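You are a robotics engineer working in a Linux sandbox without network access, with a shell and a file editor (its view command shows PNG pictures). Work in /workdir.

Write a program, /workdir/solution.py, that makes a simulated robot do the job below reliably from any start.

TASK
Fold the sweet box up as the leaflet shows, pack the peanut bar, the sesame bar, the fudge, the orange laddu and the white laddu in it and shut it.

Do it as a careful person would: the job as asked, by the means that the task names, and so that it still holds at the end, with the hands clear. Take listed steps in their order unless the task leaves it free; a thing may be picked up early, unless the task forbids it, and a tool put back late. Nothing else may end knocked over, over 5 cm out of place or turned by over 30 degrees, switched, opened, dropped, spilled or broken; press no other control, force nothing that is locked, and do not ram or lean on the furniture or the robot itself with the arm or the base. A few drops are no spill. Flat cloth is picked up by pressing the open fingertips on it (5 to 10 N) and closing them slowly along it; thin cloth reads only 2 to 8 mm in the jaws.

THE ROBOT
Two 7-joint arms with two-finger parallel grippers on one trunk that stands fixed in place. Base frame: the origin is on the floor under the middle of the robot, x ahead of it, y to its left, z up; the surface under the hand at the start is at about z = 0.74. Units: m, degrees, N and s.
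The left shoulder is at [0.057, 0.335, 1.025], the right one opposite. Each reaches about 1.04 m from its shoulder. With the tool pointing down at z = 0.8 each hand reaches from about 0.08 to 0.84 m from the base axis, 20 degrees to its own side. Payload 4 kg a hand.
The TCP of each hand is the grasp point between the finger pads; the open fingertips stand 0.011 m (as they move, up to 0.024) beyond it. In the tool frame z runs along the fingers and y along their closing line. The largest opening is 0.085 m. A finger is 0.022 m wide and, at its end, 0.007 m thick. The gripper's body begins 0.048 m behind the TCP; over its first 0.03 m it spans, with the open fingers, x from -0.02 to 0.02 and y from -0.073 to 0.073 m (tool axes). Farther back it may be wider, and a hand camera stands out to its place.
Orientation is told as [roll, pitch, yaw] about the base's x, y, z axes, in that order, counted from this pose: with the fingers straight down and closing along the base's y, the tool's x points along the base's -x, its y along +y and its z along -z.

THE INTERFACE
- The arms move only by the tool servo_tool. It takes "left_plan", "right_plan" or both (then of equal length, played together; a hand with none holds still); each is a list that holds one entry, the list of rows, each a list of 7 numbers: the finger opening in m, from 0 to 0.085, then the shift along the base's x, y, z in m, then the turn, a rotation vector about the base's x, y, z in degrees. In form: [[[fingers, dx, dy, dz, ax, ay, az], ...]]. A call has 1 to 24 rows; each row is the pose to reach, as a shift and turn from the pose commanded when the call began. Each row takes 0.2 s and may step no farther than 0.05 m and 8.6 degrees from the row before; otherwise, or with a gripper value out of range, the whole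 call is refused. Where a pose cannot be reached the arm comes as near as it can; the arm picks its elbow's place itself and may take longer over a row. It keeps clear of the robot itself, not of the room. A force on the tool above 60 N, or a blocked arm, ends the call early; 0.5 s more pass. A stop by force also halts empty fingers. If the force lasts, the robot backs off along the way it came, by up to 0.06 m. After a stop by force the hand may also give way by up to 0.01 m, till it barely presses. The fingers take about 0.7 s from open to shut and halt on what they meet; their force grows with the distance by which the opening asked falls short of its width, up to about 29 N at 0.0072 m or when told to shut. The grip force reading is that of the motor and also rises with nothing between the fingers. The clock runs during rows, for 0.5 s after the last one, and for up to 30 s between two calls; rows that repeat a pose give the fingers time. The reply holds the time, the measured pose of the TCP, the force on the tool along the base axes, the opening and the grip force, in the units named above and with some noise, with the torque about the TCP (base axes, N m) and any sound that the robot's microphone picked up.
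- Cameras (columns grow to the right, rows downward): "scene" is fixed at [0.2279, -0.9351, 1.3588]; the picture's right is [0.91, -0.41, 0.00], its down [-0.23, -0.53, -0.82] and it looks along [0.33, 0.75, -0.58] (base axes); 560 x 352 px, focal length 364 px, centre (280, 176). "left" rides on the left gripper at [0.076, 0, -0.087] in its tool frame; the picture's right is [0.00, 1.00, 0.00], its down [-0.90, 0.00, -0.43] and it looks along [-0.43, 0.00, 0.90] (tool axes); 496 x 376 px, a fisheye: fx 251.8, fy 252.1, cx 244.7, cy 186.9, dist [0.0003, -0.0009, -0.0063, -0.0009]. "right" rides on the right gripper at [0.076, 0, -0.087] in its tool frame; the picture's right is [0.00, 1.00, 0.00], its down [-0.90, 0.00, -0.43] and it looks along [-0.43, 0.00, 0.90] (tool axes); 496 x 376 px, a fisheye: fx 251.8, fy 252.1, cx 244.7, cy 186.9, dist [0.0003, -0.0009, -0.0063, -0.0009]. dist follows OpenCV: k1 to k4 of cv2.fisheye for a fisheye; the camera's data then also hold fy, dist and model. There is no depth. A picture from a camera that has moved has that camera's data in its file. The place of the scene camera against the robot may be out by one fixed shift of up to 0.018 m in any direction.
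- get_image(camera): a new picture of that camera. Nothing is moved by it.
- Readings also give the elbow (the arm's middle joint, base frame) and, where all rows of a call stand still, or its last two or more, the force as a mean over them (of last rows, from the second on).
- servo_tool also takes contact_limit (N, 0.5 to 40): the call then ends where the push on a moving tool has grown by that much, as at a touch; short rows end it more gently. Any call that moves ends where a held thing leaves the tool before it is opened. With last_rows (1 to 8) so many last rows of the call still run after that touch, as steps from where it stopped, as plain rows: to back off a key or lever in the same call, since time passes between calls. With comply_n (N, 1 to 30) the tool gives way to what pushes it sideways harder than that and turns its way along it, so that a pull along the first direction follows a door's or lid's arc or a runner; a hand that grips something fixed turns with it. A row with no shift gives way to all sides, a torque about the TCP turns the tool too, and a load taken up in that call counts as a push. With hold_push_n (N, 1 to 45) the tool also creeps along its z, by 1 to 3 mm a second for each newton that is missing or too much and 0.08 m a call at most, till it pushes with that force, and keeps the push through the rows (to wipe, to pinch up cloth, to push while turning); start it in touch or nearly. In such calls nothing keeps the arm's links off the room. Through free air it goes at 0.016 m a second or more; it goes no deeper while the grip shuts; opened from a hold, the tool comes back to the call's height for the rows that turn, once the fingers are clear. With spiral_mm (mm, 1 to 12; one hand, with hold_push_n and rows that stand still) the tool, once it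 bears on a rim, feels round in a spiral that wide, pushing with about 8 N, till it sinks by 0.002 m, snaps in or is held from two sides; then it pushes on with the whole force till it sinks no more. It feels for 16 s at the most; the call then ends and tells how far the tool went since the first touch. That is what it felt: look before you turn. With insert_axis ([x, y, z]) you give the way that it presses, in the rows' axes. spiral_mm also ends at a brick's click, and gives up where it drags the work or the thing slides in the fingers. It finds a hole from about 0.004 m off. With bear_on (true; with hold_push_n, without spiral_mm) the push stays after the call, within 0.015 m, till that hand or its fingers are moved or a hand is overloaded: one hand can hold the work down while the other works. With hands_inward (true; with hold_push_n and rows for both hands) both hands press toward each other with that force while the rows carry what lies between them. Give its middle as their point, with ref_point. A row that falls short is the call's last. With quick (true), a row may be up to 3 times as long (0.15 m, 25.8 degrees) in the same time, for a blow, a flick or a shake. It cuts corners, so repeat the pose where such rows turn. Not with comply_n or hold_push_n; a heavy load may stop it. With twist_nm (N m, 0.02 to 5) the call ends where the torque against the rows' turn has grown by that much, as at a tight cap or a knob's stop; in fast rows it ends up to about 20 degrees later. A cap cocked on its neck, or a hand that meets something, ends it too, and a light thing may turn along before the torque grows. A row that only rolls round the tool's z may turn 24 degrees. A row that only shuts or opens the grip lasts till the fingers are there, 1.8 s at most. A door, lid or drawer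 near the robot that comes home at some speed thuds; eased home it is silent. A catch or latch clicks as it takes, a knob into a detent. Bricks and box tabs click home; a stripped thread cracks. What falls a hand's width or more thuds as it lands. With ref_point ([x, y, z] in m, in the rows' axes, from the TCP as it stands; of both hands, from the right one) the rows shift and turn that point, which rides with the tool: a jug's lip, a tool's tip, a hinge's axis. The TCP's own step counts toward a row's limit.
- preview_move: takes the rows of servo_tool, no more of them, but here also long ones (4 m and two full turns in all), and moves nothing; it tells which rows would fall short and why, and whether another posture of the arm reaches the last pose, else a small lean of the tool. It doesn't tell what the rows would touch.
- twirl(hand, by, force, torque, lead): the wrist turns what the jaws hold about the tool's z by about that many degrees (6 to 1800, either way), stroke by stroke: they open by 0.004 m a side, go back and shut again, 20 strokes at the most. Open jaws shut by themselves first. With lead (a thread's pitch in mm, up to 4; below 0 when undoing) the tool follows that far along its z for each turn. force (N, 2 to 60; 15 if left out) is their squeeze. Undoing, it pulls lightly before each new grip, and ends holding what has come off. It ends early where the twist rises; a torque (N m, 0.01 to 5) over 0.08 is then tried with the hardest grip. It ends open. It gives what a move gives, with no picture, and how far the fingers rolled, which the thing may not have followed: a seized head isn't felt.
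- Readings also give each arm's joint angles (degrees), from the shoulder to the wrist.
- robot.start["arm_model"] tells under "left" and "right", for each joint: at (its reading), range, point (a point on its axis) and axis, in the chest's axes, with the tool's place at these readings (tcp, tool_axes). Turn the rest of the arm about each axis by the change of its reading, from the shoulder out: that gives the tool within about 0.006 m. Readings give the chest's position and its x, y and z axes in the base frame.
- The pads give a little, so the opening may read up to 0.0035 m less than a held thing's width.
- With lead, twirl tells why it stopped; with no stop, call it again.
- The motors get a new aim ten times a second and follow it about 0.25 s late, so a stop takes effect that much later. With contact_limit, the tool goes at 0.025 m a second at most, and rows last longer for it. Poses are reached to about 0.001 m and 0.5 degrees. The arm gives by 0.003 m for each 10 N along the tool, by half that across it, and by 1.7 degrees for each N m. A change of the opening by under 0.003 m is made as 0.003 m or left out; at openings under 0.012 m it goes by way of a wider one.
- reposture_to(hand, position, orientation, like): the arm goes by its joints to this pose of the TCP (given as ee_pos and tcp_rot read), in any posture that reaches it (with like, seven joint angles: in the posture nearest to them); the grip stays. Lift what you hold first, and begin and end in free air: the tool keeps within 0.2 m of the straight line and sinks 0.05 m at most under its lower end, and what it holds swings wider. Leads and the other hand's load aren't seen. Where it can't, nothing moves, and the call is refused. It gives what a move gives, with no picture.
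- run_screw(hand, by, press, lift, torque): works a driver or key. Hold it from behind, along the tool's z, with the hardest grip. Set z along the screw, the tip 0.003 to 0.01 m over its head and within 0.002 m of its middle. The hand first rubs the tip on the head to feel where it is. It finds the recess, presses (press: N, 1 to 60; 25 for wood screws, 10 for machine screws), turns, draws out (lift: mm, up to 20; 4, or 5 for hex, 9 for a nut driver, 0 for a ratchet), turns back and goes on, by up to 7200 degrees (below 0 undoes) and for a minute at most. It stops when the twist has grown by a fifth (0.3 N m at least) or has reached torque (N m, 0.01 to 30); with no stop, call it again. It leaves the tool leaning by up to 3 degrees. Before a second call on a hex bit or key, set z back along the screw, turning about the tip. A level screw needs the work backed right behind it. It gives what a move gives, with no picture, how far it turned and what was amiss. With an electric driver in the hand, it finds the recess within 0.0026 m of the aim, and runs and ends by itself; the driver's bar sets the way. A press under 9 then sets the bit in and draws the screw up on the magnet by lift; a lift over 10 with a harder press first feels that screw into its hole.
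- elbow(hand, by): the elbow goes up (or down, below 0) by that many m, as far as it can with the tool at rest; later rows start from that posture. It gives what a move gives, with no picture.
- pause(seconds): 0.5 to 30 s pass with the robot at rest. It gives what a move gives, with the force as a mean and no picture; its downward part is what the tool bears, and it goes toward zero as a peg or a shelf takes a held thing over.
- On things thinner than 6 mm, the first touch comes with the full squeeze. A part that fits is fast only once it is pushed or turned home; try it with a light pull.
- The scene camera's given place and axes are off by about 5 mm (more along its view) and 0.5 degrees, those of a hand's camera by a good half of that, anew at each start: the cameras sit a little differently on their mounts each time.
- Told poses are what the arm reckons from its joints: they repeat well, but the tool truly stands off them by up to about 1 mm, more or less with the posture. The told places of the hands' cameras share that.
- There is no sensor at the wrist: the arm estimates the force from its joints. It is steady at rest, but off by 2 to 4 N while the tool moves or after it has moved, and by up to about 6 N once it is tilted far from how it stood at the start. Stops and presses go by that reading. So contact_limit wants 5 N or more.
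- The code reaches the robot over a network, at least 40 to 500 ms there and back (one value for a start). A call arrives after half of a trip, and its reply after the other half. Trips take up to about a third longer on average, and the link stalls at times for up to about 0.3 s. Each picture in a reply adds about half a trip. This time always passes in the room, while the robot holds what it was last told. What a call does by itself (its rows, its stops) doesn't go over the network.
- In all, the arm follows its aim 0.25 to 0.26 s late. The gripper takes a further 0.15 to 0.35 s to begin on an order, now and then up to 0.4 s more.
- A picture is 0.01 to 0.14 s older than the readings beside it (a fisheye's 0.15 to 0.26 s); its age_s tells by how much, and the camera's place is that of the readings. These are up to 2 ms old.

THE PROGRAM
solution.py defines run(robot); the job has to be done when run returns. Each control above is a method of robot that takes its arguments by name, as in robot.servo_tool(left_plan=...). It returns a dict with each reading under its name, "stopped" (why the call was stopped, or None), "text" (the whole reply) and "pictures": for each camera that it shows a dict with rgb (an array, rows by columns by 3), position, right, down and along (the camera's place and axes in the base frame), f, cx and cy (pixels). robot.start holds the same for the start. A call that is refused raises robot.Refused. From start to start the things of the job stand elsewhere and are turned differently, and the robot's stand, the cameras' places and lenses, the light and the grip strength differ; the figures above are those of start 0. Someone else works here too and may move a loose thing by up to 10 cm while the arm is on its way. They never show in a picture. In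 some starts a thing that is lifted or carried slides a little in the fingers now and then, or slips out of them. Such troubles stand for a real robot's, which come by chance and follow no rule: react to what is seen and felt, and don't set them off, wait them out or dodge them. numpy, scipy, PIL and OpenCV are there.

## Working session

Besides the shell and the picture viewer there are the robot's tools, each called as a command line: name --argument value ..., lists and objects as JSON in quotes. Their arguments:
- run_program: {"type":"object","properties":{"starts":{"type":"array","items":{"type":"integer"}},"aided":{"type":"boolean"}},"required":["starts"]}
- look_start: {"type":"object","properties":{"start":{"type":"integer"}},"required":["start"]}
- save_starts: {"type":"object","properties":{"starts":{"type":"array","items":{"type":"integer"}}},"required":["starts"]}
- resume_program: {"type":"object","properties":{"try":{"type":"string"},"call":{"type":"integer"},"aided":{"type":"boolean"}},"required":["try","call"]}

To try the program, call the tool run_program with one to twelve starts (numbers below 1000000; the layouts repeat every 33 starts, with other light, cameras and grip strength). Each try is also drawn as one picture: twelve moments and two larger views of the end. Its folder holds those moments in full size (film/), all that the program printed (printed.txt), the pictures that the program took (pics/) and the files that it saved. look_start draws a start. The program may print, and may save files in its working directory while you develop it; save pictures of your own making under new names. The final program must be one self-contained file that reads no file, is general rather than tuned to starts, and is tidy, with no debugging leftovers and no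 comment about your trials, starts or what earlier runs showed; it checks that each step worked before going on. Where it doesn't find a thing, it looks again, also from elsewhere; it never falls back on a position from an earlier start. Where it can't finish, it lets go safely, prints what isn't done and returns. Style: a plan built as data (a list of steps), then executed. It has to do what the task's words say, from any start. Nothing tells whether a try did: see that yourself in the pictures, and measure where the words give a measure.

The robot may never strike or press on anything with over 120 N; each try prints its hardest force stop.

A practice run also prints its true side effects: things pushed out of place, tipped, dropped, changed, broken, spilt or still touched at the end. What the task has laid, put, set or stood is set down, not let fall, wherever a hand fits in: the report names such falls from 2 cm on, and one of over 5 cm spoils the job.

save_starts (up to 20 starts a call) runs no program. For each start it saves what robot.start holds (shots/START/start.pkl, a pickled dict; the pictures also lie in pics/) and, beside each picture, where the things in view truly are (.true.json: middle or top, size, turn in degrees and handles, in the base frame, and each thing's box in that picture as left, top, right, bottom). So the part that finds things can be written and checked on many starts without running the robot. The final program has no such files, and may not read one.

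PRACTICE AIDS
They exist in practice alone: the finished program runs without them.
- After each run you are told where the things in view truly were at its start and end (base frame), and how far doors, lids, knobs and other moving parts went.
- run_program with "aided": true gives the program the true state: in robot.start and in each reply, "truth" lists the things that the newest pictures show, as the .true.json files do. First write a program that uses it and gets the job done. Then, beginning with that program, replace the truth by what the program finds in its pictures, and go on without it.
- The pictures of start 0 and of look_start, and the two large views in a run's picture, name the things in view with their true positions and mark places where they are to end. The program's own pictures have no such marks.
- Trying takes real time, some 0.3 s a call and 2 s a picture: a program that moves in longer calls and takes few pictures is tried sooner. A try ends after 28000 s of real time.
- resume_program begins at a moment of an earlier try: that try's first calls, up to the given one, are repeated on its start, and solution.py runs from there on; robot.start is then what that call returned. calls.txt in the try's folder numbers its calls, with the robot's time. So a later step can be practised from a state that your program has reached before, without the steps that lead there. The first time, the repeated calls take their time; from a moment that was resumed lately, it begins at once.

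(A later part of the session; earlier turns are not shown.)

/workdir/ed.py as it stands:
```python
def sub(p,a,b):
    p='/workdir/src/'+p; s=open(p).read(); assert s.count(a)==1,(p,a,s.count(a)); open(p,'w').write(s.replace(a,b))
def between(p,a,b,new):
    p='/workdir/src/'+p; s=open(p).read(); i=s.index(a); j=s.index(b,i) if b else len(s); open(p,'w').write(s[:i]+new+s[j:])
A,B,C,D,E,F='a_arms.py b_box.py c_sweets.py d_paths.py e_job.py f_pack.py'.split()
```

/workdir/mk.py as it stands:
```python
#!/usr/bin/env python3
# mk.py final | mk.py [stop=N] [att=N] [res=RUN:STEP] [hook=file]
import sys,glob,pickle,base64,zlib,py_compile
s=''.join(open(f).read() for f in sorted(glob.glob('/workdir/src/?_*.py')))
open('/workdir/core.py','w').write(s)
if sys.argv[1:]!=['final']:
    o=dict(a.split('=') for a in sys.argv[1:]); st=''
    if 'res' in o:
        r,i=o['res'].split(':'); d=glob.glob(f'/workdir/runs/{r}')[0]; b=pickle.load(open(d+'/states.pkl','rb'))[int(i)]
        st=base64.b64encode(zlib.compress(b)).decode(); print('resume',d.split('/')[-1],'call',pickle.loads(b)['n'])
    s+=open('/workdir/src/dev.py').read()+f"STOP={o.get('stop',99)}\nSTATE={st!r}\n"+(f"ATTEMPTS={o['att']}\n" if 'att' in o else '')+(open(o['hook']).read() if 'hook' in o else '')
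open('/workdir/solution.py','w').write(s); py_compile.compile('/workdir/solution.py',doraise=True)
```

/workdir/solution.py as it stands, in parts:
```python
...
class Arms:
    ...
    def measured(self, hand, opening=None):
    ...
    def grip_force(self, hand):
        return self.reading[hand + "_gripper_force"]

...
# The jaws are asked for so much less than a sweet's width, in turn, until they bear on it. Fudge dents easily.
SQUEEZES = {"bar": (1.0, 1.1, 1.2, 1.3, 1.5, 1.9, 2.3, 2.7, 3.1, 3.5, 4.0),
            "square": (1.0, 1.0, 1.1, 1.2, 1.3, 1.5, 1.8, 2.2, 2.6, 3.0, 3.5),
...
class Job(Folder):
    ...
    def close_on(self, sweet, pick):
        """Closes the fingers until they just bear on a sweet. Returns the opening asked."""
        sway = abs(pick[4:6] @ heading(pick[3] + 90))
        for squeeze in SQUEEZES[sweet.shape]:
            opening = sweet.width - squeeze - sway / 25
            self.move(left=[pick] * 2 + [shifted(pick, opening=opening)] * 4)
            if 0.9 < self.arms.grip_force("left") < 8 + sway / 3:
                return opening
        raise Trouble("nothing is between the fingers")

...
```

```bash
cd /workdir && ls runs | tail -3; paste <(grep -E "GRIP|XX" runs/081_start1001/log.txt | cut -c6-60) <(grep -E "GRIP|XX" runs/081_start1006/log.txt | cut -c6-60) <(grep -E "GRIP|XX" runs/081_start1010/log.txt | cut -c6-60) | expand -t 40; grep -h '!!' runs/081*/log.txt | grep -v repost | cut -c1-160
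```

```text
081_start1001
081_start1006
081_start1010
fud 0.8 w43.9 g1.3 -> g0.8 rose 14      fud 0.8 w43.7 g1.1 -> g1.2 rose 16      fud 0.8 w44.0 g0.4 -> g1.2 rose 13
fud 0.9 w41.5 g19.7 -> g0.1 rose 0      fud 0.9 w43.7 g1.2 -> g1.0 rose 15      fud 0.9 w44.0 g0.9 -> g0.2 rose 0
fud 1.0 w43.7 g0.6 -> g0.0 rose 0       fud 1.0 w43.2 g1.1 -> g1.6 rose 16      fud 1.0 w43.5 g1.4 -> g1.1 rose 16
fud 1.0 w43.7 g1.3 -> g0.1 rose 0       fud 1.0 w43.7 g1.3 -> g1.6 rose 16      fud 1.0 w43.5 g1.1 -> g0.8 rose 16
fud 1.0 w43.9 g1.4 -> g0.0 rose 0       fud 1.0 w43.9 g1.2 -> g1.1 rose 16      fud 1.0 w43.5 g1.9 -> g1.3 rose 16
fud 1.1 w43.2 g1.2 -> g1.0 rose 16      fud 1.1 w43.2 g1.5 -> g1.6 rose 16      fud 1.1 w43.5 g0.5 -> g0.8 rose 16
fud 1.1 w43.7 g0.9 -> g0.0 rose 0       fud 1.1 w43.7 g1.5 -> g1.1 rose 16      fud 1.1 w43.2 g1.2 -> g1.3 rose 16
fud 1.2 w43.7 g0.3 -> g0.1 rose 0       fud 1.2 w43.2 g1.9 -> g1.4 rose 15      fud 1.2 w43.5 g1.3 -> g1.0 rose 16
fud 1.2 w43.2 g0.0 -> g0.1 rose 0       fud 1.2 w43.7 g1.7 -> g1.0 rose 15      fud 1.2 w44.0 g0.1 -> g0.9 rose 14
fud 1.3 w43.2 g0.5 -> g0.1 rose 0       fud 1.3 w43.2 g1.8 -> g2.1 rose 16      fud 1.3 w43.2 g1.5 -> g1.0 rose 16
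ses 0.8 w39.6 g0.6 -> g0.9 rose 16      ses 0.8 w39.5 g1.6 -> g2.1 rose 15      ses 0.8 w39.7 g1.6 -> g1.1 rose 15
ses 1.0 w40.1 g0.8 -> g0.0 rose 0       ses 1.0 w39.5 g0.4 -> g0.7 rose 15      ses 1.0 w40.0 g0.7 -> g0.1 rose 0
ses 1.0 w39.6 g1.4 -> g1.5 rose 16      ses 1.0 w39.5 g2.4 -> g1.8 rose 15      ses 1.0 w39.7 g1.8 -> g2.1 rose 16
ses 1.0 w39.6 g0.9 -> g0.5 rose 15      ses 1.0 w39.5 g0.8 -> g0.7 rose 16      ses 1.0 w39.7 g1.2 -> g0.7 rose 15
ses 1.3 w39.1 g2.3 -> g1.9 rose 16      ses 1.3 w39.5 g2.0 -> g1.5 rose 14      ses 1.3 w39.7 g2.0 -> g2.6 rose 15
ses 1.6 w39.1 g2.1 -> g2.1 rose 15      ses 1.6 w39.3 g2.8 -> g2.4 rose 15      ses 1.6 w39.2 g2.1 -> g2.1 rose 15
ses 2.0 w39.1 g2.6 -> g2.1 rose 15      ses 2.0 w39.3 g2.5 -> g3.1 rose 15      ses 2.0 w39.2 g2.3 -> g2.0 rose 15
ses 2.0 w39.1 g2.8 -> g2.6 rose 16      ses 2.0 w39.3 g2.6 -> g2.6 rose 16      ses 2.0 w39.2 g2.1 -> g2.5 rose 16
ses 2.5 w38.9 g4.1 -> g4.8 rose 15      ses 2.5 w38.7 g5.6 -> g6.0 rose 15      ses 2.5 w35.9 g18.8 -> g0.0 rose 0
ses 12 w37.2 g20.5 -> g20.4 rose 15     ses 12 w34.8 g25.0 -> g25.1 rose 15     ses 12 w34.8 g21.8 -> g16.5 rose 15
whi 1.2 w40.8 g0.3 -> g0.9 rose 16      whi 1.2 w40.8 g1.4 -> g1.0 rose 17      whi 1.2 w40.8 g0.5 -> g0.9 rose 17
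whi 1.4 w40.8 g1.8 -> g1.7 rose 16      whi 1.4 w40.3 g1.1 -> g1.3 rose 16      whi 1.4 w40.8 g1.5 -> g2.4 rose 16
whi 1.4 w40.8 g2.2 -> g2.2 rose 17      whi 1.4 w40.3 g0.5 -> g0.2 rose 17      whi 1.4 w40.8 g2.4 -> g2.8 rose 15
whi 1.6 w40.8 g2.9 -> g2.5 rose 16      whi 1.6 w40.8 g3.1 -> g2.9 rose 16      whi 1.6 w40.8 g2.3 -> g2.3 rose 17
whi 1.9 w40.8 g2.1 -> g2.8 rose 15      whi 1.9 w40.3 g2.3 -> g2.2 rose 17      whi 1.9 w40.8 g3.0 -> g2.2 rose 16
whi 1.9 w40.8 g2.0 -> g2.3 rose 16      whi 1.9 w40.3 g2.4 -> g2.4 rose 17      whi 1.9 w40.8 g2.5 -> g2.4 rose 17
whi 2.3 w40.8 g9.9 -> g3.5 rose 16      whi 2.3 w40.3 g2.8 -> g3.1 rose 16      whi 2.3 w40.8 g2.6 -> g2.5 rose 16
whi 2.8 w40.8 g4.9 -> g5.1 rose 16      whi 2.8 w40.3 g6.3 -> g6.5 rose 17      whi 2.8 w40.8 g4.8 -> g3.9 rose 16
!! 35 stopped in row 2 (left hand): the held thing left the tool; the commanded pose is now the measured one
!! 67 stopped in row 6 (left hand): the held thing left the tool; the commanded pose is now the measured one
!! 100 stopped in row 6 (left hand): the held thing left the tool; the commanded pose is now the measured one
!! 104 stopped in row 2 (left hand): the force on the tool changed by as much as was asked; the commanded pose now lies on the row's line, as far along as the t
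!! 122 stopped in row 2 (left hand): the force on the tool changed by as much as was asked; the commanded pose now lies on the row's line, as far along as the t
!! 175 stopped in row 1 (left hand): the held thing left the tool; the commanded pose is now the measured one
```

```bash
cd /workdir && python3 - <<'E'
from ed import *
sub(C,'"bar": (1.0, 1.1, 1.2, 1.3, 1.5, 1.9, 2.3, 2.7, 3.1, 3.5, 4.0)','"bar": (1.8, 1.8, 2.0, 2.0, 2.3, 2.7, 3.1, 3.5, 4.0)')
sub(F,'''            if 0.9 < self.arms.grip_force("left") < 8 + sway / 3:
''','''            pads_give = self.arms.measured("left")[6] < sweet.width - 0.15
            if (0.9 if pads_give else 2.2) < self.arms.grip_force("left") < 8 + sway / 3:
''')
E
./mk.py; grep -n "def close_on" -A12 solution.py
```

```text
1610:    def close_on(self, sweet, pick):
1611-        """Closes the fingers until they just bear on a sweet. Returns the opening asked."""
1612-        sway = abs(pick[4:6] @ heading(pick[3] + 90))
1613-        for squeeze in SQUEEZES[sweet.shape]:
1614-            opening = sweet.width - squeeze - sway / 25
1615-            self.move(left=[pick] * 2 + [shifted(pick, opening=opening)] * 4)
1616-            pads_give = self.arms.measured("left")[6] < sweet.width - 0.15
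1617-            if (0.9 if pads_give else 2.2) < self.arms.grip_force("left") < 8 + sway / 3:
1618-                return opening
1619-        raise Trouble("nothing is between the fingers")
1620-
1621-    def carry(self, name, grasp):
1622-        """Picks a sweet up, carries it no higher than need be and sets it down; if the way is barred, puts it back."""
```

run_program --starts '[1010,19,6,1001,91,1016]' --aided true

```text
start 1010: the program ran to its end; ended at 659 s after 398 calls; force stops 0; side effects: none; picture: runs/082_start1010/film.png
truly, at the start (base frame, m): sweet box middle [0.599, -0.271, 0.741], turned 170.0 degrees; peanut bar middle [0.577, 0.024, 0.75], turned -92.0 degrees; sweet box inside top [0.598, -0.273, 0.743], turned 170.0 degrees; sesame bar middle [0.807, -0.012, 0.75], turned 16.0 degrees; fudge middle [0.459, 0.102, 0.751], turned 53.0 degrees; orange laddu middle [0.705, -0.027, 0.756], turned 117.0 degrees; white laddu middle [0.427, -0.076, 0.756], turned 117.0 degrees; sweet box right back ear middle [0.462, -0.37, 0.741], turned to 0.0 degrees (shut 90.0, open 0.0); sweet box back wall middle [0.577, -0.391, 0.741], turned to -0.0 degrees (shut 90.0, open 0.0); sweet box right side middle [0.483, -0.25, 0.741], turned to 0.0 degrees (shut 90.0, open 0.0); sweet box right lid wing middle [0.449, -0.49, 0.741], turned to 0.0 degrees (shut 90.0, open 0.0); sweet box lid middle [0.555, -0.506, 0.741], turned to 0.0 degrees (shut 90.0, open 0.0); sweet box left back ear middle [0.692, -0.412, 0.741], turned to 0.0 degrees (shut 90.0, open 0.0); sweet box left side middle [0.714, -0.292, 0.741], turned to 0.0 degrees (shut 90.0, open 0.0); sweet box right front ear middle [0.506, -0.129, 0.741], turned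 to -0.0 degrees (shut 90.0, open 0.0); sweet box left lid wing middle [0.66, -0.529, 0.741], turned to 0.0 degrees (shut 90.0, open 0.0)
truly, at the end (base frame, m): sweet box inside top [0.468, -0.192, 0.743], turned 180.0 degrees; sweet box wall top middle [0.469, -0.097, 0.793], turned to 90.3 degrees (shut 90.0, open 0.0); sweet box front wall middle [0.469, -0.094, 0.767], turned to 89.4 degrees (shut 90.0, open 0.0); sweet box inner wall middle [0.469, -0.101, 0.767], turned to 88.9 degrees (shut 90.0, open 0.0); sweet box lid flap middle [0.469, -0.105, 0.769], turned to 86.6 degrees (shut 90.0, open 0.0); sweet box back wall middle [0.468, -0.288, 0.767], turned to 87.6 degrees (shut 90.0, open 0.0); sweet box lid middle [0.468, -0.198, 0.791], turned to 93.2 degrees (shut 90.0, open 0.0); sweet box right lid wing middle [0.382, -0.194, 0.771], turned to 90.8 degrees (shut 90.0, open 0.0); sweet box right side middle [0.377, -0.19, 0.767], turned to 89.4 degrees (shut 90.0, open 0.0); sweet box left lid wing middle [0.555, -0.195, 0.771], turned to 89.9 degrees (shut 90.0, open 0.0); sweet box left side middle [0.56, -0.191, 0.767], turned to 89.4 degrees (shut 90.0, open 0.0); leaflet middle [0.864, -0.384, 0.873], turned -92.0 degrees
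truly, parts that move: sweet box right back ear turns from 90 (shut) to 0 (open) degrees: 0 at the start, -78.9 to 172 on the way, 89.5 at the end; sweet box back wall turns from 90 (shut) to 0 (open) degrees: -0 at the start, -0.9 to 90.5 on the way, 87.6 at the end; sweet box right side turns from 90 (shut) to 0 (open) degrees: 0 at the start, 0 to 161.7 on the way, 89.4 at the end; sweet box right lid wing turns from 90 (shut) to 0 (open) degrees: 0 at the start, 0 to 168.1 on the way, 90.8 at the end; sweet box lid turns from 90 (shut) to 0 (open) degrees: 0 at the start, -1.3 to 93.2 on the way, 93.2 at the end; sweet box left back ear turns from 90 (shut) to 0 (open) degrees: 0 at the start, -78.3 to 172 on the way, 89.4 at the end; sweet box left side turns from 90 (shut) to 0 (open) degrees: 0 at the start, 0 to 161.1 on the way, 89.4 at the end; sweet box right front ear turns from 90 (shut) to 0 (open) degrees: -0 at the start, -78.9 to 133.1 on the way, 89.6 at the end

start 19: the program ran to its end; ended at 593 s after 388 calls; force stops 0; side effects: none; picture: runs/082_start19/film.png
truly, at the start (base frame, m): sweet box middle [0.613, -0.16, 0.741], turned 179.0 degrees; peanut bar middle [0.688, 0.139, 0.75], turned -86.0 degrees; sweet box inside top [0.613, -0.162, 0.743], turned 179.0 degrees; sesame bar middle [0.655, 0.297, 0.75], turned -92.0 degrees; fudge middle [0.493, 0.278, 0.751], turned 94.0 degrees; orange laddu middle [0.519, 0.138, 0.756], turned 178.0 degrees; white laddu middle [0.795, 0.105, 0.756], turned 117.0 degrees; sweet box right side middle [0.496, -0.158, 0.741], turned to 0.0 degrees (shut 90.0, open 0.0); sweet box right front ear middle [0.498, -0.036, 0.741], turned to -0.0 degrees (shut 90.0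, open 0.0); sweet box right back ear middle [0.495, -0.28, 0.741], turned to 0.0 degrees (shut 90.0, open 0.0); sweet box front wall middle [0.615, -0.038, 0.741], turned to -0.0 degrees (shut 90.0, open 0.0); sweet box wall top middle [0.615, -0.009, 0.741], turned to -0.0 degrees (shut 90.0, open 0.0); sweet box inner wall middle [0.616, 0.02, 0.741], turned to 0.0 degrees (shut 90.0, open 0.0); sweet box back wall middle [0.612, -0.282, 0.741], turned to -0.0 degrees (shut 90.0, open 0.0); sweet box left side middle [0.73, -0.162, 0.741], turned to 0.0 degrees (shut 90.0, open 0.0); sweet box left front ear middle [0.732, -0.039, 0.741], turned to -0.0 degrees (shut 90.0, open 0.0)
truly, at the end (base frame, m): sweet box inside top [0.518, -0.147, 0.743], turned -180.0 degrees; sweet box wall top middle [0.518, -0.051, 0.793], turned to 88.1 degrees (shut 90.0, open 0.0); sweet box front wall middle [0.518, -0.048, 0.767], turned to 89.4 degrees (shut 90.0, open 0.0); sweet box inner wall middle [0.518, -0.055, 0.768], turned to 91.1 degrees (shut 90.0, open 0.0); sweet box lid flap middle [0.518, -0.06, 0.767], turned to 86.1 degrees (shut 90.0, open 0.0); sweet box back wall middle [0.518, -0.243, 0.767], turned to 87.6 degrees (shut 90.0, open 0.0); sweet box lid middle [0.518, -0.152, 0.79], turned to 93.6 degrees (shut 90.0, open 0.0); sweet box right lid wing middle [0.432, -0.149, 0.77], turned to 92.9 degrees (shut 90.0, open 0.0); sweet box right side middle [0.426, -0.145, 0.767], turned to 89.5 degrees (shut 90.0, open 0.0); sweet box left lid wing middle [0.605, -0.149, 0.77], turned to 88.7 degrees (shut 90.0, open 0.0); sweet box left side middle [0.61, -0.145, 0.767], turned to 89.5 degrees (shut 90.0, open 0.0)
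truly, parts that move: sweet box right side turns from 90 (shut) to 0 (open) degrees: 0 at the start, 0 to 161.4 on the way, 89.5 at the end; sweet box right front ear turns from 90 (shut) to 0 (open) degrees: -0 at the start, -78.9 to 132.7 on the way, 89.6 at the end; sweet box right back ear turns from 90 (shut) to 0 (open) degrees: 0 at the start, -78.9 to 172 on the way, 89.6 at the end; sweet box front wall turns from 90 (shut) to 0 (open) degrees: -0 at the start, -0 to 91.7 on the way, 89.4 at the end; sweet box wall top turns from 90 (shut) to 0 (open) degrees: -0 at the start, -0 to 91 on the way, 88.1 at the end; sweet box inner wall turns from 90 (shut) to 0 (open) degrees: 0 at the start, 0 to 120.5 on the way, 91.1 at the end; sweet box back wall turns from 90 (shut) to 0 (open) degrees: -0 at the start, -1.1 to 90.5 on the way, 87.6 at the end; sweet box left side turns from 90 (shut) to 0 (open) degrees: 0 at the start, 0 to 160.7 on the way, 89.5 at the end

start 6: the program ran to its end; ended at 712 s after 396 calls; force stops 0; side effects: none; picture: runs/082_start6/film.png
truly, at the start (base frame, m): sweet box middle [0.632, -0.28, 0.741], turned 166.0 degrees; peanut bar middle [0.779, 0.12, 0.75], turned -14.0 degrees; sweet box inside top [0.632, -0.281, 0.743], turned 166.0 degrees; sesame bar middle [0.544, 0.156, 0.75], turned 136.0 degrees; fudge middle [0.58, -0.016, 0.751], turned -50.0 degrees; orange laddu middle [0.454, -0.078, 0.756], turned -30.0 degrees; white laddu middle [0.71, 0.001, 0.756], turned -29.0 degrees; sweet box right side middle [0.518, -0.252, 0.741], turned to 0.0 degrees (shut 90.0, open 0.0); sweet box right front ear middle [0.548, -0.133, 0.741], turned to -0.0 degrees (shut 90.0, open 0.0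); sweet box right back ear middle [0.489, -0.37, 0.741], turned to 0.0 degrees (shut 90.0, open 0.0); sweet box front wall middle [0.661, -0.161, 0.741], turned to -0.0 degrees (shut 90.0, open 0.0); sweet box wall top middle [0.668, -0.133, 0.741], turned to -0.0 degrees (shut 90.0, open 0.0); sweet box inner wall middle [0.675, -0.105, 0.741], turned to 0.0 degrees (shut 90.0, open 0.0); sweet box back wall middle [0.603, -0.398, 0.741], turned to -0.0 degrees (shut 90.0, open 0.0); sweet box right lid wing middle [0.47, -0.49, 0.741], turned to 0.0 degrees (shut 90.0, open 0.0)
truly, at the end (base frame, m): sweet box inside top [0.518, -0.153, 0.743], turned -180.0 degrees; sweet box wall top middle [0.518, -0.057, 0.793], turned to 88.5 degrees (shut 90.0, open 0.0); sweet box front wall middle [0.518, -0.054, 0.767], turned to 89.4 degrees (shut 90.0, open 0.0); sweet box inner wall middle [0.518, -0.061, 0.768], turned to 90.7 degrees (shut 90.0, open 0.0); sweet box lid flap middle [0.518, -0.065, 0.769], turned to 88.0 degrees (shut 90.0, open 0.0); sweet box back wall middle [0.519, -0.248, 0.767], turned to 88.9 degrees (shut 90.0, open 0.0); sweet box lid middle [0.518, -0.157, 0.791], turned to 92.0 degrees (shut 90.0, open 0.0); sweet box right lid wing middle [0.433, -0.154, 0.771], turned to 95.7 degrees (shut 90.0, open 0.0); sweet box right side middle [0.427, -0.151, 0.767], turned to 89.3 degrees (shut 90.0, open 0.0); sweet box left lid wing middle [0.605, -0.154, 0.771], turned to 90.0 degrees (shut 90.0, open 0.0); sweet box left side middle [0.61, -0.151, 0.767], turned to 89.3 degrees (shut 90.0, open 0.0)
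truly, parts that move: sweet box right side turns from 90 (shut) to 0 (open) degrees: 0 at the start, 0 to 161.5 on the way, 89.3 at the end; sweet box right front ear turns from 90 (shut) to 0 (open) degrees: -0 at the start, -78.9 to 132.7 on the way, 89.6 at the end; sweet box right back ear turns from 90 (shut) to 0 (open) degrees: 0 at the start, -78.9 to 172 on the way, 89.8 at the end; sweet box front wall turns from 90 (shut) to 0 (open) degrees: -0 at the start, -0 to 91.4 on the way, 89.4 at the end; sweet box wall top turns from 90 (shut) to 0 (open) degrees: -0 at the start, -0 to 90.9 on the way, 88.5 at the end; sweet box inner wall turns from 90 (shut) to 0 (open) degrees: 0 at the start, 0 to 117 on the way, 90.7 at the end; sweet box back wall turns from 90 (shut) to 0 (open) degrees: -0 at the start, -0.7 to 90.5 on the way, 88.9 at the end; sweet box right lid wing turns from 90 (shut) to 0 (open) degrees: 0 at the start, 0 to 172 on the way, 95.7 at the end

start 1001: the program ran to its end; ended at 559 s after 329 calls; force stops 0; side effects: none; picture: runs/082_start1001/film.png
truly, at the start (base frame, m): sweet box middle [0.61, -0.193, 0.741], turned 147.0 degrees; peanut bar middle [0.835, 0.095, 0.75], turned 15.0 degrees; sweet box inside top [0.609, -0.194, 0.743], turned 147.0 degrees; sesame bar middle [0.545, 0.177, 0.75], turned -168.0 degrees; fudge middle [0.545, 0.054, 0.751], turned -153.0 degrees; orange laddu middle [0.63, 0.093, 0.756], turned -47.0 degrees; white laddu middle [0.724, 0.192, 0.756], turned 73.0 degrees; sweet box right side middle [0.512, -0.129, 0.741], turned to 0.0 degrees (shut 90.0, open 0.0); sweet box right back ear middle [0.446, -0.231, 0.741], turned to 0.0 degrees (shut 90.0,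 open 0.0); sweet box back wall middle [0.544, -0.295, 0.741], turned to -0.0 degrees (shut 90.0, open 0.0); sweet box right front ear middle [0.579, -0.026, 0.741], turned to -0.0 degrees (shut 90.0, open 0.0); sweet box front wall middle [0.677, -0.09, 0.741], turned to -0.0 degrees (shut 90.0, open 0.0); sweet box right lid wing middle [0.388, -0.338, 0.741], turned to 0.0 degrees (shut 90.0, open 0.0); sweet box wall top middle [0.693, -0.066, 0.741], turned to -0.0 degrees (shut 90.0, open 0.0); sweet box left side middle [0.709, -0.257, 0.741], turned to 0.0 degrees (shut 90.0, open 0.0); sweet box lid middle [0.48, -0.393, 0.741], turned to 0.0 degrees (shut 90.0, open 0.0)
truly, at the end (base frame, m): sweet box middle [0.52, -0.318, 0.741], turned -180.0 degrees; peanut bar middle [0.745, 0.292, 0.75], turned 79.0 degrees; sweet box inside top [0.52, -0.32, 0.743], turned -180.0 degrees; sesame bar middle [0.545, 0.177, 0.75], turned -168.0 degrees; fudge middle [0.545, 0.054, 0.751], turned -153.0 degrees; orange laddu middle [0.63, 0.093, 0.756], turned -47.0 degrees; white laddu middle [0.724, 0.192, 0.756], turned 73.0 degrees; sweet box wall top middle [0.52, -0.225, 0.793], turned to 90.3 degrees (shut 90.0, open 0.0); sweet box front wall middle [0.52, -0.221, 0.767], turned to 89.4 degrees (shut 90.0, open 0.0); sweet box inner wall middle [0.52, -0.229, 0.767], turned to 88.9 degrees (shut 90.0, open 0.0); sweet box right lid wing middle [0.434, -0.541, 0.819], turned to 90.1 degrees (shut 90.0, open 0.0); sweet box left front ear middle [0.582, -0.225, 0.767], turned to 89.6 degrees (shut 90.0, open 0.0); sweet box right front ear middle [0.457, -0.225, 0.767], turned to 89.6 degrees (shut 90.0, open 0.0); sweet box lid middle [0.52, -0.545, 0.799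], turned to -1.2 degrees (shut 90.0, open 0.0); sweet box right back ear middle [0.457, -0.412, 0.767], turned to 89.2 degrees (shut 90.0, open 0.0); sweet box left side middle [0.612, -0.318, 0.767], turned to 89.5 degrees (shut 90.0, open 0.0)
truly, parts that move: sweet box right side turns from 90 (shut) to 0 (open) degrees: 0 at the start, 0 to 161.6 on the way, 89.6 at the end; sweet box right back ear turns from 90 (shut) to 0 (open) degrees: 0 at the start, -78.9 to 172 on the way, 89.2 at the end; sweet box back wall turns from 90 (shut) to 0 (open) degrees: -0 at the start, -0.7 to 27.7 on the way, 24.7 at the end; sweet box right front ear turns from 90 (shut) to 0 (open) degrees: -0 at the start, -78.9 to 133.8 on the way, 89.6 at the end; sweet box front wall turns from 90 (shut) to 0 (open) degrees: -0 at the start, -0 to 91.7 on the way, 89.4 at the end; sweet box right lid wing turns from 90 (shut) to 0 (open) degrees: 0 at the start, 0 to 167.8 on the way, 90.1 at the end; sweet box wall top turns from 90 (shut) to 0 (open) degrees: -0 at the start, -0 to 93.4 on the way, 90.3 at the end; sweet box left side turns from 90 (shut) to 0 (open) degrees: 0 at the start, 0 to 160.6 on the way, 89.5 at the end

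start 91: the program ran to its end; ended at 688 s after 394 calls; force stops 0; side effects: none; picture: runs/082_start91/film.png
truly, at the start (base frame, m): sweet box middle [0.649, -0.227, 0.741], turned -180.0 degrees; peanut bar middle [0.791, 0.273, 0.75], turned 2.0 degrees; sweet box inside top [0.649, -0.228, 0.743], turned -180.0 degrees; sesame bar middle [0.796, 0.085, 0.75], turned 179.0 degrees; fudge middle [0.968, 0.068, 0.751], turned -98.0 degrees; orange laddu middle [0.728, 0.105, 0.756], turned -65.0 degrees; white laddu middle [0.714, 0.24, 0.756], turned 57.0 degrees; sweet box right side middle [0.532, -0.227, 0.741], turned to 0.0 degrees (shut 90.0, open 0.0); sweet box right front ear middle [0.531, -0.105, 0.741], turned to -0.0 degrees (shut 90.0, open 0.0); sweet box front wall middle [0.648, -0.104, 0.741], turned to -0.0 degrees (shut 90.0, open 0.0); sweet box right back ear middle [0.533, -0.349, 0.741], turned to 0.0 degrees (shut 90.0, open 0.0); sweet box wall top middle [0.648, -0.075, 0.741], turned to -0.0 degrees (shut 90.0, open 0.0); sweet box inner wall middle [0.648, -0.047, 0.741], turned to 0.0 degrees (shut 90.0, open 0.0); sweet box back wall middle [0.65, -0.349, 0.741], turned to -0.0 degrees (shut 90.0, open 0.0); sweet box left side middle [0.766, -0.226, 0.741], turned to 0.0 degrees (shut 90.0, open 0.0); sweet box left front ear middle [0.765, -0.103, 0.741], turned to -0.0 degrees (shut 90.0, open 0.0)
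truly, at the end (base frame, m): sweet box inside top [0.585, -0.086, 0.743], turned 180.0 degrees; sweet box wall top middle [0.586, 0.009, 0.793], turned to 86.6 degrees (shut 90.0, open 0.0); sweet box front wall middle [0.586, 0.013, 0.767], turned to 89.4 degrees (shut 90.0, open 0.0); sweet box inner wall middle [0.586, 0.006, 0.768], turned to 92.6 degrees (shut 90.0, open 0.0); sweet box lid flap middle [0.586, 0.002, 0.768], turned to 89.1 degrees (shut 90.0, open 0.0); sweet box back wall middle [0.585, -0.181, 0.767], turned to 90.0 degrees (shut 90.0, open 0.0); sweet box lid middle [0.585, -0.089, 0.791], turned to 91.2 degrees (shut 90.0, open 0.0); sweet box right side middle [0.494, -0.084, 0.767], turned to 89.3 degrees (shut 90.0, open 0.0); sweet box left lid wing middle [0.673, -0.087, 0.77], turned to 89.7 degrees (shut 90.0, open 0.0); sweet box left side middle [0.677, -0.085, 0.767], turned to 89.3 degrees (shut 90.0, open 0.0)
truly, parts that move: sweet box right side turns from 90 (shut) to 0 (open) degrees: 0 at the start, 0 to 161.5 on the way, 89.3 at the end; sweet box right front ear turns from 90 (shut) to 0 (open) degrees: -0 at the start, -78.9 to 134 on the way, 89.6 at the end; sweet box front wall turns from 90 (shut) to 0 (open) degrees: -0 at the start, -0 to 91.9 on the way, 89.4 at the end; sweet box right back ear turns from 90 (shut) to 0 (open) degrees: 0 at the start, -78.9 to 172 on the way, 89.6 at the end; sweet box wall top turns from 90 (shut) to 0 (open) degrees: -0 at the start, -0 to 88.4 on the way, 86.6 at the end; sweet box inner wall turns from 90 (shut) to 0 (open) degrees: 0 at the start, 0 to 120.5 on the way, 92.6 at the end; sweet box back wall turns from 90 (shut) to 0 (open) degrees: -0 at the start, -1.7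 to 90.5 on the way, 90 at the end; sweet box left side turns from 90 (shut) to 0 (open) degrees: 0 at the start, 0 to 157.5 on the way, 89.3 at the end

start 1016: the program ran to its end; ended at 615 s after 369 calls; force stops 0; side effects: none; picture: runs/082_start1016/film.png
truly, at the start (base frame, m): sweet box middle [0.584, -0.167, 0.741], turned -178.0 degrees; peanut bar middle [0.784, 0.134, 0.75], turned 159.0 degrees; sweet box inside top [0.584, -0.169, 0.743], turned -178.0 degrees; sesame bar middle [0.768, 0.013, 0.75], turned -95.0 degrees; fudge middle [0.479, 0.092, 0.751], turned -108.0 degrees; orange laddu middle [0.628, 0.31, 0.756], turned 68.0 degrees; white laddu middle [0.589, 0.217, 0.756], turned -34.0 degrees; sweet box right side middle [0.466, -0.172, 0.741], turned to 0.0 degrees (shut 90.0, open 0.0); sweet box right back ear middle [0.472, -0.293, 0.741], turned to 0.0 degrees (shut 90.0, open 0.0); sweet box back wall middle [0.589, -0.289, 0.741], turned to -0.0 degrees (shut 90.0, open 0.0); sweet box right front ear middle [0.462, -0.049, 0.741], turned to -0.0 degrees (shut 90.0, open 0.0); sweet box front wall middle [0.579, -0.045, 0.741], turned to -0.0 degrees (shut 90.0, open 0.0); sweet box right lid wing middle [0.486, -0.414, 0.741], turned to 0.0 degrees (shut 90.0, open 0.0); sweet box inner wall middle [0.576, 0.012, 0.741], turned to 0.0 degrees (shut 90.0, open 0.0); sweet box left side middle [0.701, -0.162, 0.741], turned to 0.0 degrees (shut 90.0, open 0.0); sweet box lid middle [0.593, -0.406, 0.741], turned to 0.0 degrees (shut 90.0, open 0.0)
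truly, at the end (base frame, m): sweet box inside top [0.521, -0.145, 0.743], turned 179.0 degrees; sweet box wall top middle [0.522, -0.05, 0.793], turned to 88.3 degrees (shut 90.0, open 0.0); sweet box front wall middle [0.522, -0.047, 0.767], turned to 89.4 degrees (shut 90.0, open 0.0); sweet box inner wall middle [0.522, -0.054, 0.768], turned to 90.9 degrees (shut 90.0, open 0.0); sweet box lid flap middle [0.522, -0.058, 0.768], turned to 87.4 degrees (shut 90.0, open 0.0); sweet box back wall middle [0.52, -0.241, 0.767], turned to 88.5 degrees (shut 90.0, open 0.0); sweet box lid middle [0.521, -0.15, 0.791], turned to 92.5 degrees (shut 90.0, open 0.0); sweet box right lid wing middle [0.435, -0.146, 0.771], turned to 92.2 degrees (shut 90.0, open 0.0); sweet box right side middle [0.429, -0.142, 0.767], turned to 89.4 degrees (shut 90.0, open 0.0); sweet box left lid wing middle [0.608, -0.148, 0.771], turned to 89.3 degrees (shut 90.0, open 0.0); sweet box left side middle [0.613, -0.145, 0.767], turned to 89.4 degrees (shut 90.0, open 0.0)
truly, parts that move: sweet box right side turns from 90 (shut) to 0 (open) degrees: 0 at the start, 0 to 161.4 on the way, 89.4 at the end; sweet box right back ear turns from 90 (shut) to 0 (open) degrees: 0 at the start, -78.9 to 172 on the way, 89.5 at the end; sweet box back wall turns from 90 (shut) to 0 (open) degrees: -0 at the start, -1.1 to 90.5 on the way, 88.5 at the end; sweet box right front ear turns from 90 (shut) to 0 (open) degrees: -0 at the start, -78.9 to 133.7 on the way, 89.6 at the end; sweet box front wall turns from 90 (shut) to 0 (open) degrees: -0 at the start, -0 to 92.1 on the way, 89.4 at the end; sweet box right lid wing turns from 90 (shut) to 0 (open) degrees: 0 at the start, 0 to 172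 on the way, 92.2 at the end; sweet box inner wall turns from 90 (shut) to 0 (open) degrees: 0 at the start, 0 to 120.9 on the way, 90.9 at the end; sweet box left side turns from 90 (shut) to 0 (open) degrees: 0 at the start, 0 to 161.1 on the way, 89.4 at the end
```

```bash
cd /workdir && grep -E "^(XX|== DONE|!G)" runs/082*/log.txt | cut -c1-150; for d in runs/082*; do echo $d $(awk '/== .* pack the/{n=$5} /close_on/{for(i=1;i<=NF;i++) if($i~/^w[0-9]/) {w=$i; g=$(i+1); break}; s=s w "/" g ","} /carry:11/{printf "%s:%s ", substr(n,1,3),s; s=""}' $d/log.txt); sed -n '/== 21/,/== 26/p' $d/log.txt | grep '!!' | cut -c1-110; done
```

```text
runs/082_start1001/log.txt:XX 299 pack the peanut bar: the peanut bar hasn't arrived
runs/082_start1001/log.txt:!G 309 gap -50
runs/082_start1001/log.txt:XX 309 pack the peanut bar: a move was stopped: out of reach
runs/082_start1001/log.txt:!G 311 gap -4
runs/082_start1001/log.txt:XX 315 pack the peanut bar: a move was stopped: out of reach
runs/082_start1001/log.txt:XX 327 pack the peanut bar: a move was stopped: out of reach
runs/082_start1001/log.txt:XX FAILED
runs/082_start1010/log.txt:== DONE t 658
runs/082_start1016/log.txt:== DONE t 614
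runs/082_start19/log.txt:XX 297 pack the sesame bar: the sesame bar hasn't arrived
runs/082_start19/log.txt:== DONE t 593
runs/082_start6/log.txt:== DONE t 711
runs/082_start91/log.txt:== DONE t 687
runs/082_start1001 pea:w48.5/g0,w39.1/g1, pea:w38.9/g2,
!! 284 stopped in row 6 (left hand): the held thing left the tool; the commanded pose is now the measured one
!! 309 left hand out of reach, approached as far as the arm can: row 12 (row 12: joint 4 at its end (1 is at t
!! 311 left hand out of reach, approached as far as the arm can: row 8 (row 8: joint 4 at its end (1 is at the
!! 315 left hand out of reach, approached as far as the arm can: row 6 (row 6: joint 4 at its end (1 is at the
!! 317 left hand out of reach, approached as far as the arm can: row 7 (row 7: joint 4 at its end (1 is at the
!! 319 left hand out of reach, approached as far as the arm can: row 7 (row 7: joint 4 at its end (1 is at the
!! 320 left hand out of reach, approached as far as the arm can: row 1 (row 1: joint 4 at its end (1 is at the
!! reposture [-28.0, 34.0, -65.0, 84.9, 31.0, 80.7, 141.6] None
!! reposture [-27.9, 33.8, -64.7, 84.9, 30.7, 80.6, 141.7] None
!! 327 left hand out of reach, approached as far as the arm can: row 6 (row 6: joint 4 at its end (1 is at the
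!! 329 left hand out of reach, approached as far as the arm can: row 7 (row 7: joint 4 at its end (1 is at the
runs/082_start1010 :w38.1/g18,w39.2/g1, :w40.8/g0,w40.8/g1, pea:w39.2/g2, ses:w39.2/g2, ses:w39.2/g2, fud:w43.5/g1,w43.2/g1, ora:w40.5/g2, whi:w40.8/g1,w40.8/g3,
runs/082_start1016 pea:w39.6/g7, pea:w37.6/g28,w38.8/g2, ses:w39.2/g3, ses: fud:w43.6/g1,w43.6/g1,w43.2/g2, ora:w40.8/g1, whi:w40.0/g1,
runs/082_start19 pea:w39.1/g3, pea: ses:w39.1/g3, ses: ses:w39.1/g3, fud:w43.2/g1, ora:w40.4/g0,w40.0/g0,w40.0/g0,w39.6/g1,w39.6/g3, whi:w40.8/g1,
!! 293 stopped in row 6 (left hand): the held thing left the tool; the commanded pose is now the measured one
!! 362 stopped in row 3 (left hand): the force on the tool changed by as much as was asked; the commanded pose
runs/082_start6 :w43.9/g2,w43.7/g1, :w40.0/g1, pea:w40.0/g4, pea:w39.6/g3, pea: ses:w39.1/g2, fud:w43.7/g1,w43.2/g1, ora:w40.4/g0,w40.0/g1,w40.0/g1, whi:w40.4/g2,
!! 313 stopped in row 3 (left hand): the held thing left the tool; the commanded pose is now the measured one
runs/082_start91 pea:w40.5/g4, pea:w39.2/g2, ses:w40.5/g5, ses:w39.2/g2, fud:w43.5/g1, fud:w43.5/g1,w43.3/g1,w43.3/g1, ora:w40.5/g0,w40.5/g2, whi:w40.0/g1,
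```

```bash
cd /workdir; sed -n '/== 13/,/== 14/p;/== 21/,$p' runs/082_start1001/log.txt | cut -c1-200; awk '$1>=280' runs/082_start1001/joints.txt | cut -c1-160
```

```text
== 13 draw the tray nearer (call 152, t 247)
  153 draw_near:2 t254 L18,94,73 *box-2,3,0
 V155 0.81 at [ 532.6 -204.4 0.9] err [-0.8 0.7 0.1]
  156 draw_near:7 t256 L19,94,23 w9.6 g8
  157 draw_near:13 t258 L18,94,23 w9.6 g8 *box1,0,0
  158 draw_near:14 t260 L19,94,89
 V160 0.78 at [ 522.7 -160.6 0.3] err [-0.6 1. 0.6]
== 14 fold the back wall up (call 160, t 260)
== 21 pack the peanut bar (call 272, t 435)
  273 pack:2 t440 L-35,57,84 R1,-276,230 *box-4,2,1
 V275 0.66 at [ 520.4 -151.3 0. ] err [ 1.7 -0.9 -0.3] f=55/44
  276 find_again:7 t444 L290,256,77 *bw28
  277 settle:7 t445 L289,256,77
 S278 peanut 1.03 e[-1, 1]
  279 find_again:7 t448 L288,256,77
 S280 peanut 1.04 e[-1, 1]
  281 carry:4 t453 L317,239,48
 A282 0.90 [0. 0.]
  283 carry:6 t455 L317,240,13
  284 close_on:5 t458 L316,241,14 w48.5 g0
!! 284 stopped in row 6 (left hand): the held thing left the tool; the commanded pose is now the measured one
  285 close_on:5 t459 L316,239,13 w39.1 g1 R-0,-279,230 w44.9 g0
!J 286 left -8 53 -16 107 -15 -30 23
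  286 carry:11 t464 L235,445,44
!J 287 left -8 56 -16 107 -13 -34 22
  287 carry:14 t465 L235,445,15
!J 288 left -7 48 -14 106 -16 -24 23
  288 carry:17 t468 L234,444,90
 A289 0.90 [1. 0.]
  290 find_again:7 t471 L193,447,90
 S291 peanut 0.96 e[-1, 1]
  292 carry:4 t474 L229,446,44
 A293 0.84 [ 0. -1.]
  294 carry:6 t477 L229,446,8
  295 close_on:5 t479 L230,446,9 w38.9 g2
  296 carry:11 t484 L31,-38,42
  297 carry:14 t486 L30,-38,11
  298 carry:17 t488 L30,-38,89
 A299
XX 299 pack the peanut bar: the peanut bar hasn't arrived
  301 let_go:9 t492 L30,-21,167 R-0,-279,309
  302 find_box:5 t496 L-67,130,169 R-44,-170,173
 V304 0.93 at [ 519.3 -149.8 0.3] err [ 0.3 0.5 -0.3] f=46/44
 V304 0.92 at [ 519.4 -149.8 0.3] err [ 0.4 0.5 -0.3]
  305 draw_near:2 t501 L18,94,75
 V307 0.86 at [ 518.8 -149. 0.4] err [0.1 1.4 0. ] fw=91/89
  308 draw_near:7 t503 L19,93,25 w9.6 g16
!G 309 gap -50
!J 309 left 50 83 15 2 -14 94 -49
  309 draw_near:13 t507 L16,147,24 w9.6 g16 *box-3,53,0
!! 309 left hand out of reach, approached as far as the arm can: row 12 (row 12: joint 4 at its end (1 is at the shoulder); short by 0.009 m and 0.0 degrees)
XX 309 pack the peanut bar: a move was stopped: out of reach
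!G 311 gap -4
!J 311 left 50 80 28 2 -27 98 -49
  311 let_go:9 t510 L14,148,64 R-45,51,173
!! 311 left hand out of reach, approached as far as the arm can: row 8 (row 8: joint 4 at its end (1 is at the shoulder); short by 0.014 m and 0.0 degrees)
  312 find_box:5 t515 L-67,273,169 R-67,-170,168 *bw25 *l-1
 V314 0.54 at [ 520. -343. 0.] err [ 0. -24.6 0. ] f=80/44 nwi=85/90 fwi=69/90
 V314 0.76 at [ 520.3 -317.8 0.1] err [0.3 0.5 0.1] bw=19/25 f=35/44 nwi=84/90 fwi=72/90
 V314 0.92 at [ 520.6 -317.9 0.1] err [0.6 0.5 0.1] bw=24/25 f=45/44 nwi=90/90 fwi=90/90
!J 315 left 50 78 50 2 -50 100 -49
  315 draw_near:2 t521 L15,99,92
!! 315 left hand out of reach, approached as far as the arm can: row 6 (row 6: joint 4 at its end (1 is at the shoulder); short by 0.007 m and 1.0 degrees)
XX 315 pack the peanut bar: a move was stopped: out of reach
!J 317 left 50 76 60 2 -59 102 -49
  317 let_go:9 t524 L13,100,118 R-66,-224,167
!! 317 left hand out of reach, approached as far as the arm can: row 7 (row 7: joint 4 at its end (1 is at the shoulder); short by 0.014 m and 0.0 degrees)
!J 319 left 51 74 66 2 -65 103 -49
  319 let_go:9 t527 L11,102,144 R-66,-224,167
!! 319 left hand out of reach, approached as far as the arm can: row 7 (row 7: joint 4 at its end (1 is at the shoulder); short by 0.014 m and 0.0 degrees)
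!J 320 left 51 73 66 2 -65 104 -49
  320 take_stock:4 t528 L9,104,163 R-66,-224,189
!! 320 left hand out of reach, approached as far as the arm can: row 1 (row 1: joint 4 at its end (1 is at the shoulder); short by 0.011 m and 0.0 degrees)
!! reposture [-28.0, 34.0, -65.0, 84.9, 31.0, 80.7, 141.6] None
!! reposture [-27.9, 33.8, -64.7, 84.9, 30.7, 80.6, 141.7] None
  323 find_box:5 t550 L-63,246,176 R-64,-151,176
  324 find_box:5 t552 L-67,218,169 R-67,-170,168
 V326 0.92 at [ 520. -317.9 0.1] err [-0. 0.5 0.1]
 V326 0.92 at [ 520. -317.8 0.1] err [-0. 0.5 0.1]
!J 327 left 49 78 -15 2 16 99 -49
  327 draw_near:2 t556 L14,99,92
!! 327 left hand out of reach, approached as far as the arm can: row 6 (row 6: joint 4 at its end (1 is at the shoulder); short by 0.007 m and 1.0 degrees)
XX 327 pack the peanut bar: a move was stopped: out of reach
!J 329 left 49 77 -12 1 12 101 -49
  329 let_go:9 t559 L13,101,119 R-67,-170,169
!! 329 left hand out of reach, approached as far as the arm can: row 7 (row 7: joint 4 at its end (1 is at the shoulder); short by 0.014 m and 0.0 degrees)
XX FAILED
281 carry l [-10, 85, -55, 30, 6, 58, 80] [837, 88, 48, 106, -14, 48]
283 carry l [-10, 89, -55, 29, 6, 57, 82] [837, 89, 13, 106, -14, 48]
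284 close_on l [-10, 88, -55, 30, 6, 57, 82] [837, 90, 14, 106, -14, 48]
285 close_on l [-10, 88, -55, 30, 6, 57, 82] [836, 88, 13, 106, -14, 48] r [-16, 25, -6, 85, 2, 70, 10] [520, -430, 230, -181, 0, 0]
286 carry l [-8, 53, -16, 107, -15, -30, 23] [755, 294, 44, 177, -50, 3]
287 carry l [-8, 56, -16, 107, -13, -34, 22] [755, 294, 15, 177, -50, 3]
288 carry l [-7, 48, -14, 106, -16, -24, 23] [754, 293, 90, 177, -50, 3]
290 find_again l [9, 50, 13, 69, -13, 52, 8] [714, 295, 90, 177, -10, 1]
292 carry l [8, 56, 11, 65, -13, 48, 10] [749, 295, 44, 176, -12, 1]
294 carry l [8, 58, 11, 66, -14, 44, 10] [749, 295, 8, 176, -12, 1]
295 close_on l [8, 58, 11, 66, -14, 44, 10] [750, 295, 9, 176, -12, 1]
296 carry l [38, 63, -11, 49, 1, 60, 47] [551, -190, 42, 90, 0, 12]
297 carry l [38, 65, -11, 51, 1, 56, 47] [550, -189, 11, 90, 0, 12]
298 carry l [39, 61, -12, 46, 1, 64, 46] [550, -189, 89, 90, 0, 12]
301 let_go l [37, 55, -12, 44, 1, 73, 46] [551, -172, 167, 90, 0, 13] r [-16, 22, -6, 74, 2, 83, 10] [520, -430, 309, -181, 0, 0]
302 find_box l [75, 29, 31, 103, 7, 35, -54] [453, -21, 169, 180, -25, 0] r [-5, 13, -8, 120, 5, 30, -7] [477, -321, 173, -180, -17, 0]
305 draw_near l [45, 52, 14, 64, -12, 65, -32] [537, -56, 75, 180, 0, 0]
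308 draw_near l [45, 56, 13, 67, -12, 59, -32] [537, -55, 25, 180, 0, 0]
309 draw_near l [50, 83, 15, 2, -14, 94, -49] [538, -225, 24, 180, 0, 0]
311 let_go l [50, 80, 28, 2, -27, 98, -49] [536, -224, 64, 180, -1, 0] r [-5, 13, -8, 120, 5, 30, -7] [477, -321, 173, -180, -17, 0]
312 find_box l [95, 48, 66, 90, -34, 49, -26] [455, -99, 169, 180, -25, 0] r [-56, 18, -20, 120, -21, 25, 56] [455, -542, 168, -180, -25, 0]
315 draw_near l [50, 78, 50, 2, -50, 100, -49] [536, -219, 92, 180, -1, 0]
317 let_go l [50, 76, 60, 2, -59, 102, -49] [534, -218, 118, 180, -1, 1] r [-56, 18, -20, 120, -21, 25, 56] [454, -542, 167, -180, -25, 0]
319 let_go l [51, 74, 66, 2, -65, 103, -49] [531, -216, 144, 180, -2, 1] r [-56, 18, -20, 120, -21, 25, 56] [454, -542, 167, -180, -25, 0]
320 take_stock l [51, 73, 66, 2, -65, 104, -49] [530, -214, 163, 180, -2, 1] r [-55, 16, -19, 118, -20, 29, 54] [455, -542, 189, -180, -25, 0]
323 find_box l [48, 32, -12, 91, 35, 50, -64] [457, -72, 176, 165, -23, 0] r [-54, 14, -32, 123, -5, 24, 44] [456, -469, 176, -165, -23, 0]
324 find_box l [55, 35, -7, 88, 34, 50, -81] [453, -99, 169, 180, -25, 0] r [-57, 16, -31, 125, -12, 20, 40] [454, -488, 168, -180, -25, 0]
327 draw_near l [49, 78, -15, 2, 16, 99, -49] [534, -219, 92, 180, -1, 0]
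329 let_go l [49, 77, -12, 1, 12, 101, -49] [533, -217, 119, 180, -1, 1] r [-57, 16, -31, 125, -12, 20, 40] [454, -488, 169, -180, -25, 0]
```

```bash
cd /workdir && sed -n '/== 22/,/== 23/p' runs/082_start19/log.txt | cut -c1-150; grep -B4 -A6 '!! 313' runs/082_start6/log.txt | cut -c1-150; sed -n '/== 1 /,/== 3 /p' runs/082_start1001/log.txt | cut -c1-200
```

```text
== 22 pack the sesame bar (call 283, t 417)
  284 pack:2 t421 L-35,57,86 fl(3 0 2) R0,-277,230
 V286 0.83 at [ 518. -146.3 -0. ] err [1.3 0.6 0. ]
  287 find_again:7 t424 L103,448,89
 S288 sesame 1.03 e[-1, 0]
  289 carry:4 t427 L135,444,41
 A290 0.80 [0. 1.]
  291 carry:6 t429 L136,444,5
  292 close_on:5 t431 L135,444,6 w39.1 g3
  293 carry:11 t433 L111,375,48
!! 293 stopped in row 6 (left hand): the held thing left the tool; the commanded pose is now the measured one
  294 carry:11 t437 L-31,-36,39 R0,-277,230
  295 carry:14 t439 L-30,-36,9
  296 carry:17 t441 L-30,-36,90
 A297
XX 297 pack the sesame bar: the sesame bar hasn't arrived
  299 let_go:9 t444 L-30,-36,171 R-0,-277,310
  300 find_box:5 t448 L-68,130,169 fl(3 1 2) R-43,-170,173
 V302 0.89 at [ 516.9 -146.1 0.1] err [-0.1 0.7 0.1]
 V302 0.89 at [ 516.9 -146.1 0.1] err [-0.1 0.7 0.1]
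  303 pack:2 t452 L-35,57,86 R-0,-277,231
 V305 0.83 at [ 517.4 -146.6 0. ] err [0.7 0.3 0.1]
  306 find_again:7 t454 L-51,-10,90 fl(1 3 -0)
 S307
  308 find_sweets:5 t458 L-5,337,219
 S309 sesame 0.93 e[0, 2] fudge 0.88 e[-2, 2] orange 0.95 e[-2, 2] white 0.99 e[-1, 2]
  310 find_sweets:5 t462 L186,336,219
 S311 sesame 0.93 e[0, 2] fudge 0.88 e[-2, 2] orange 0.95 e[-2, 2] white 0.99 e[-1, 1]
  312 find_again:7 t466 L104,446,90 fl(3 1 2)
 S313 sesame 1.04 e[0, 1]
  314 carry:4 t468 L137,443,42
 A315 0.78 [ 0. -1.]
  316 carry:6 t471 L137,443,6
  317 close_on:5 t473 L136,443,6 w39.1 g3
  318 carry:11 t478 L-30,-36,39
  319 carry:14 t480 L-30,-36,9
  320 carry:17 t482 L-30,-36,91 fl(3 1 0)
 A321 0.89 [0. 1.]
== 23 pack the fudge (call 321, t 482)
 A310 0.84 [0. 0.]
  311 carry:6 t548 L206,351,8
  312 close_on:5 t550 L206,352,9 w39.6 g3
  313 carry:11 t552 L206,352,50
!! 313 stopped in row 3 (left hand): the held thing left the tool; the commanded pose is now the measured one
  314 carry:11 t556 L30,-38,41 R-0,-280,230
  315 carry:14 t558 L30,-39,12
  316 carry:17 t560 L30,-39,91
 A317 0.85 [-1.  1.]
== 22 pack the sesame bar (call 317, t 560)
  318 pack:2 t565 L-35,57,86 R-0,-277,230
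== 1 find the sweets (call 13, t 16)
  14 survey:2 t21 L-291,266,219 R-64,-171,223
  17 find_sweets:5 t23 L-291,266,219
 S18 sesame 0.92 e[0, 0] fudge 0.94 e[-1, 0] orange 0.97 e[-1, 2] white 0.98 e[-2, 2]
  19 find_sweets:5 t28 L-132,370,219
 S20 sesame 0.92 e[0, 0] fudge 0.94 e[-1, 0] orange 0.97 e[-1, 2] white 0.98 e[-2, 2] peanut 0.95 e[0, 1]
== 2 clear the work place (call 20, t 28) edge 427.0 work [ 535. -215.    0.]
== 3 lay the blank straight (call 20, t 28)
```

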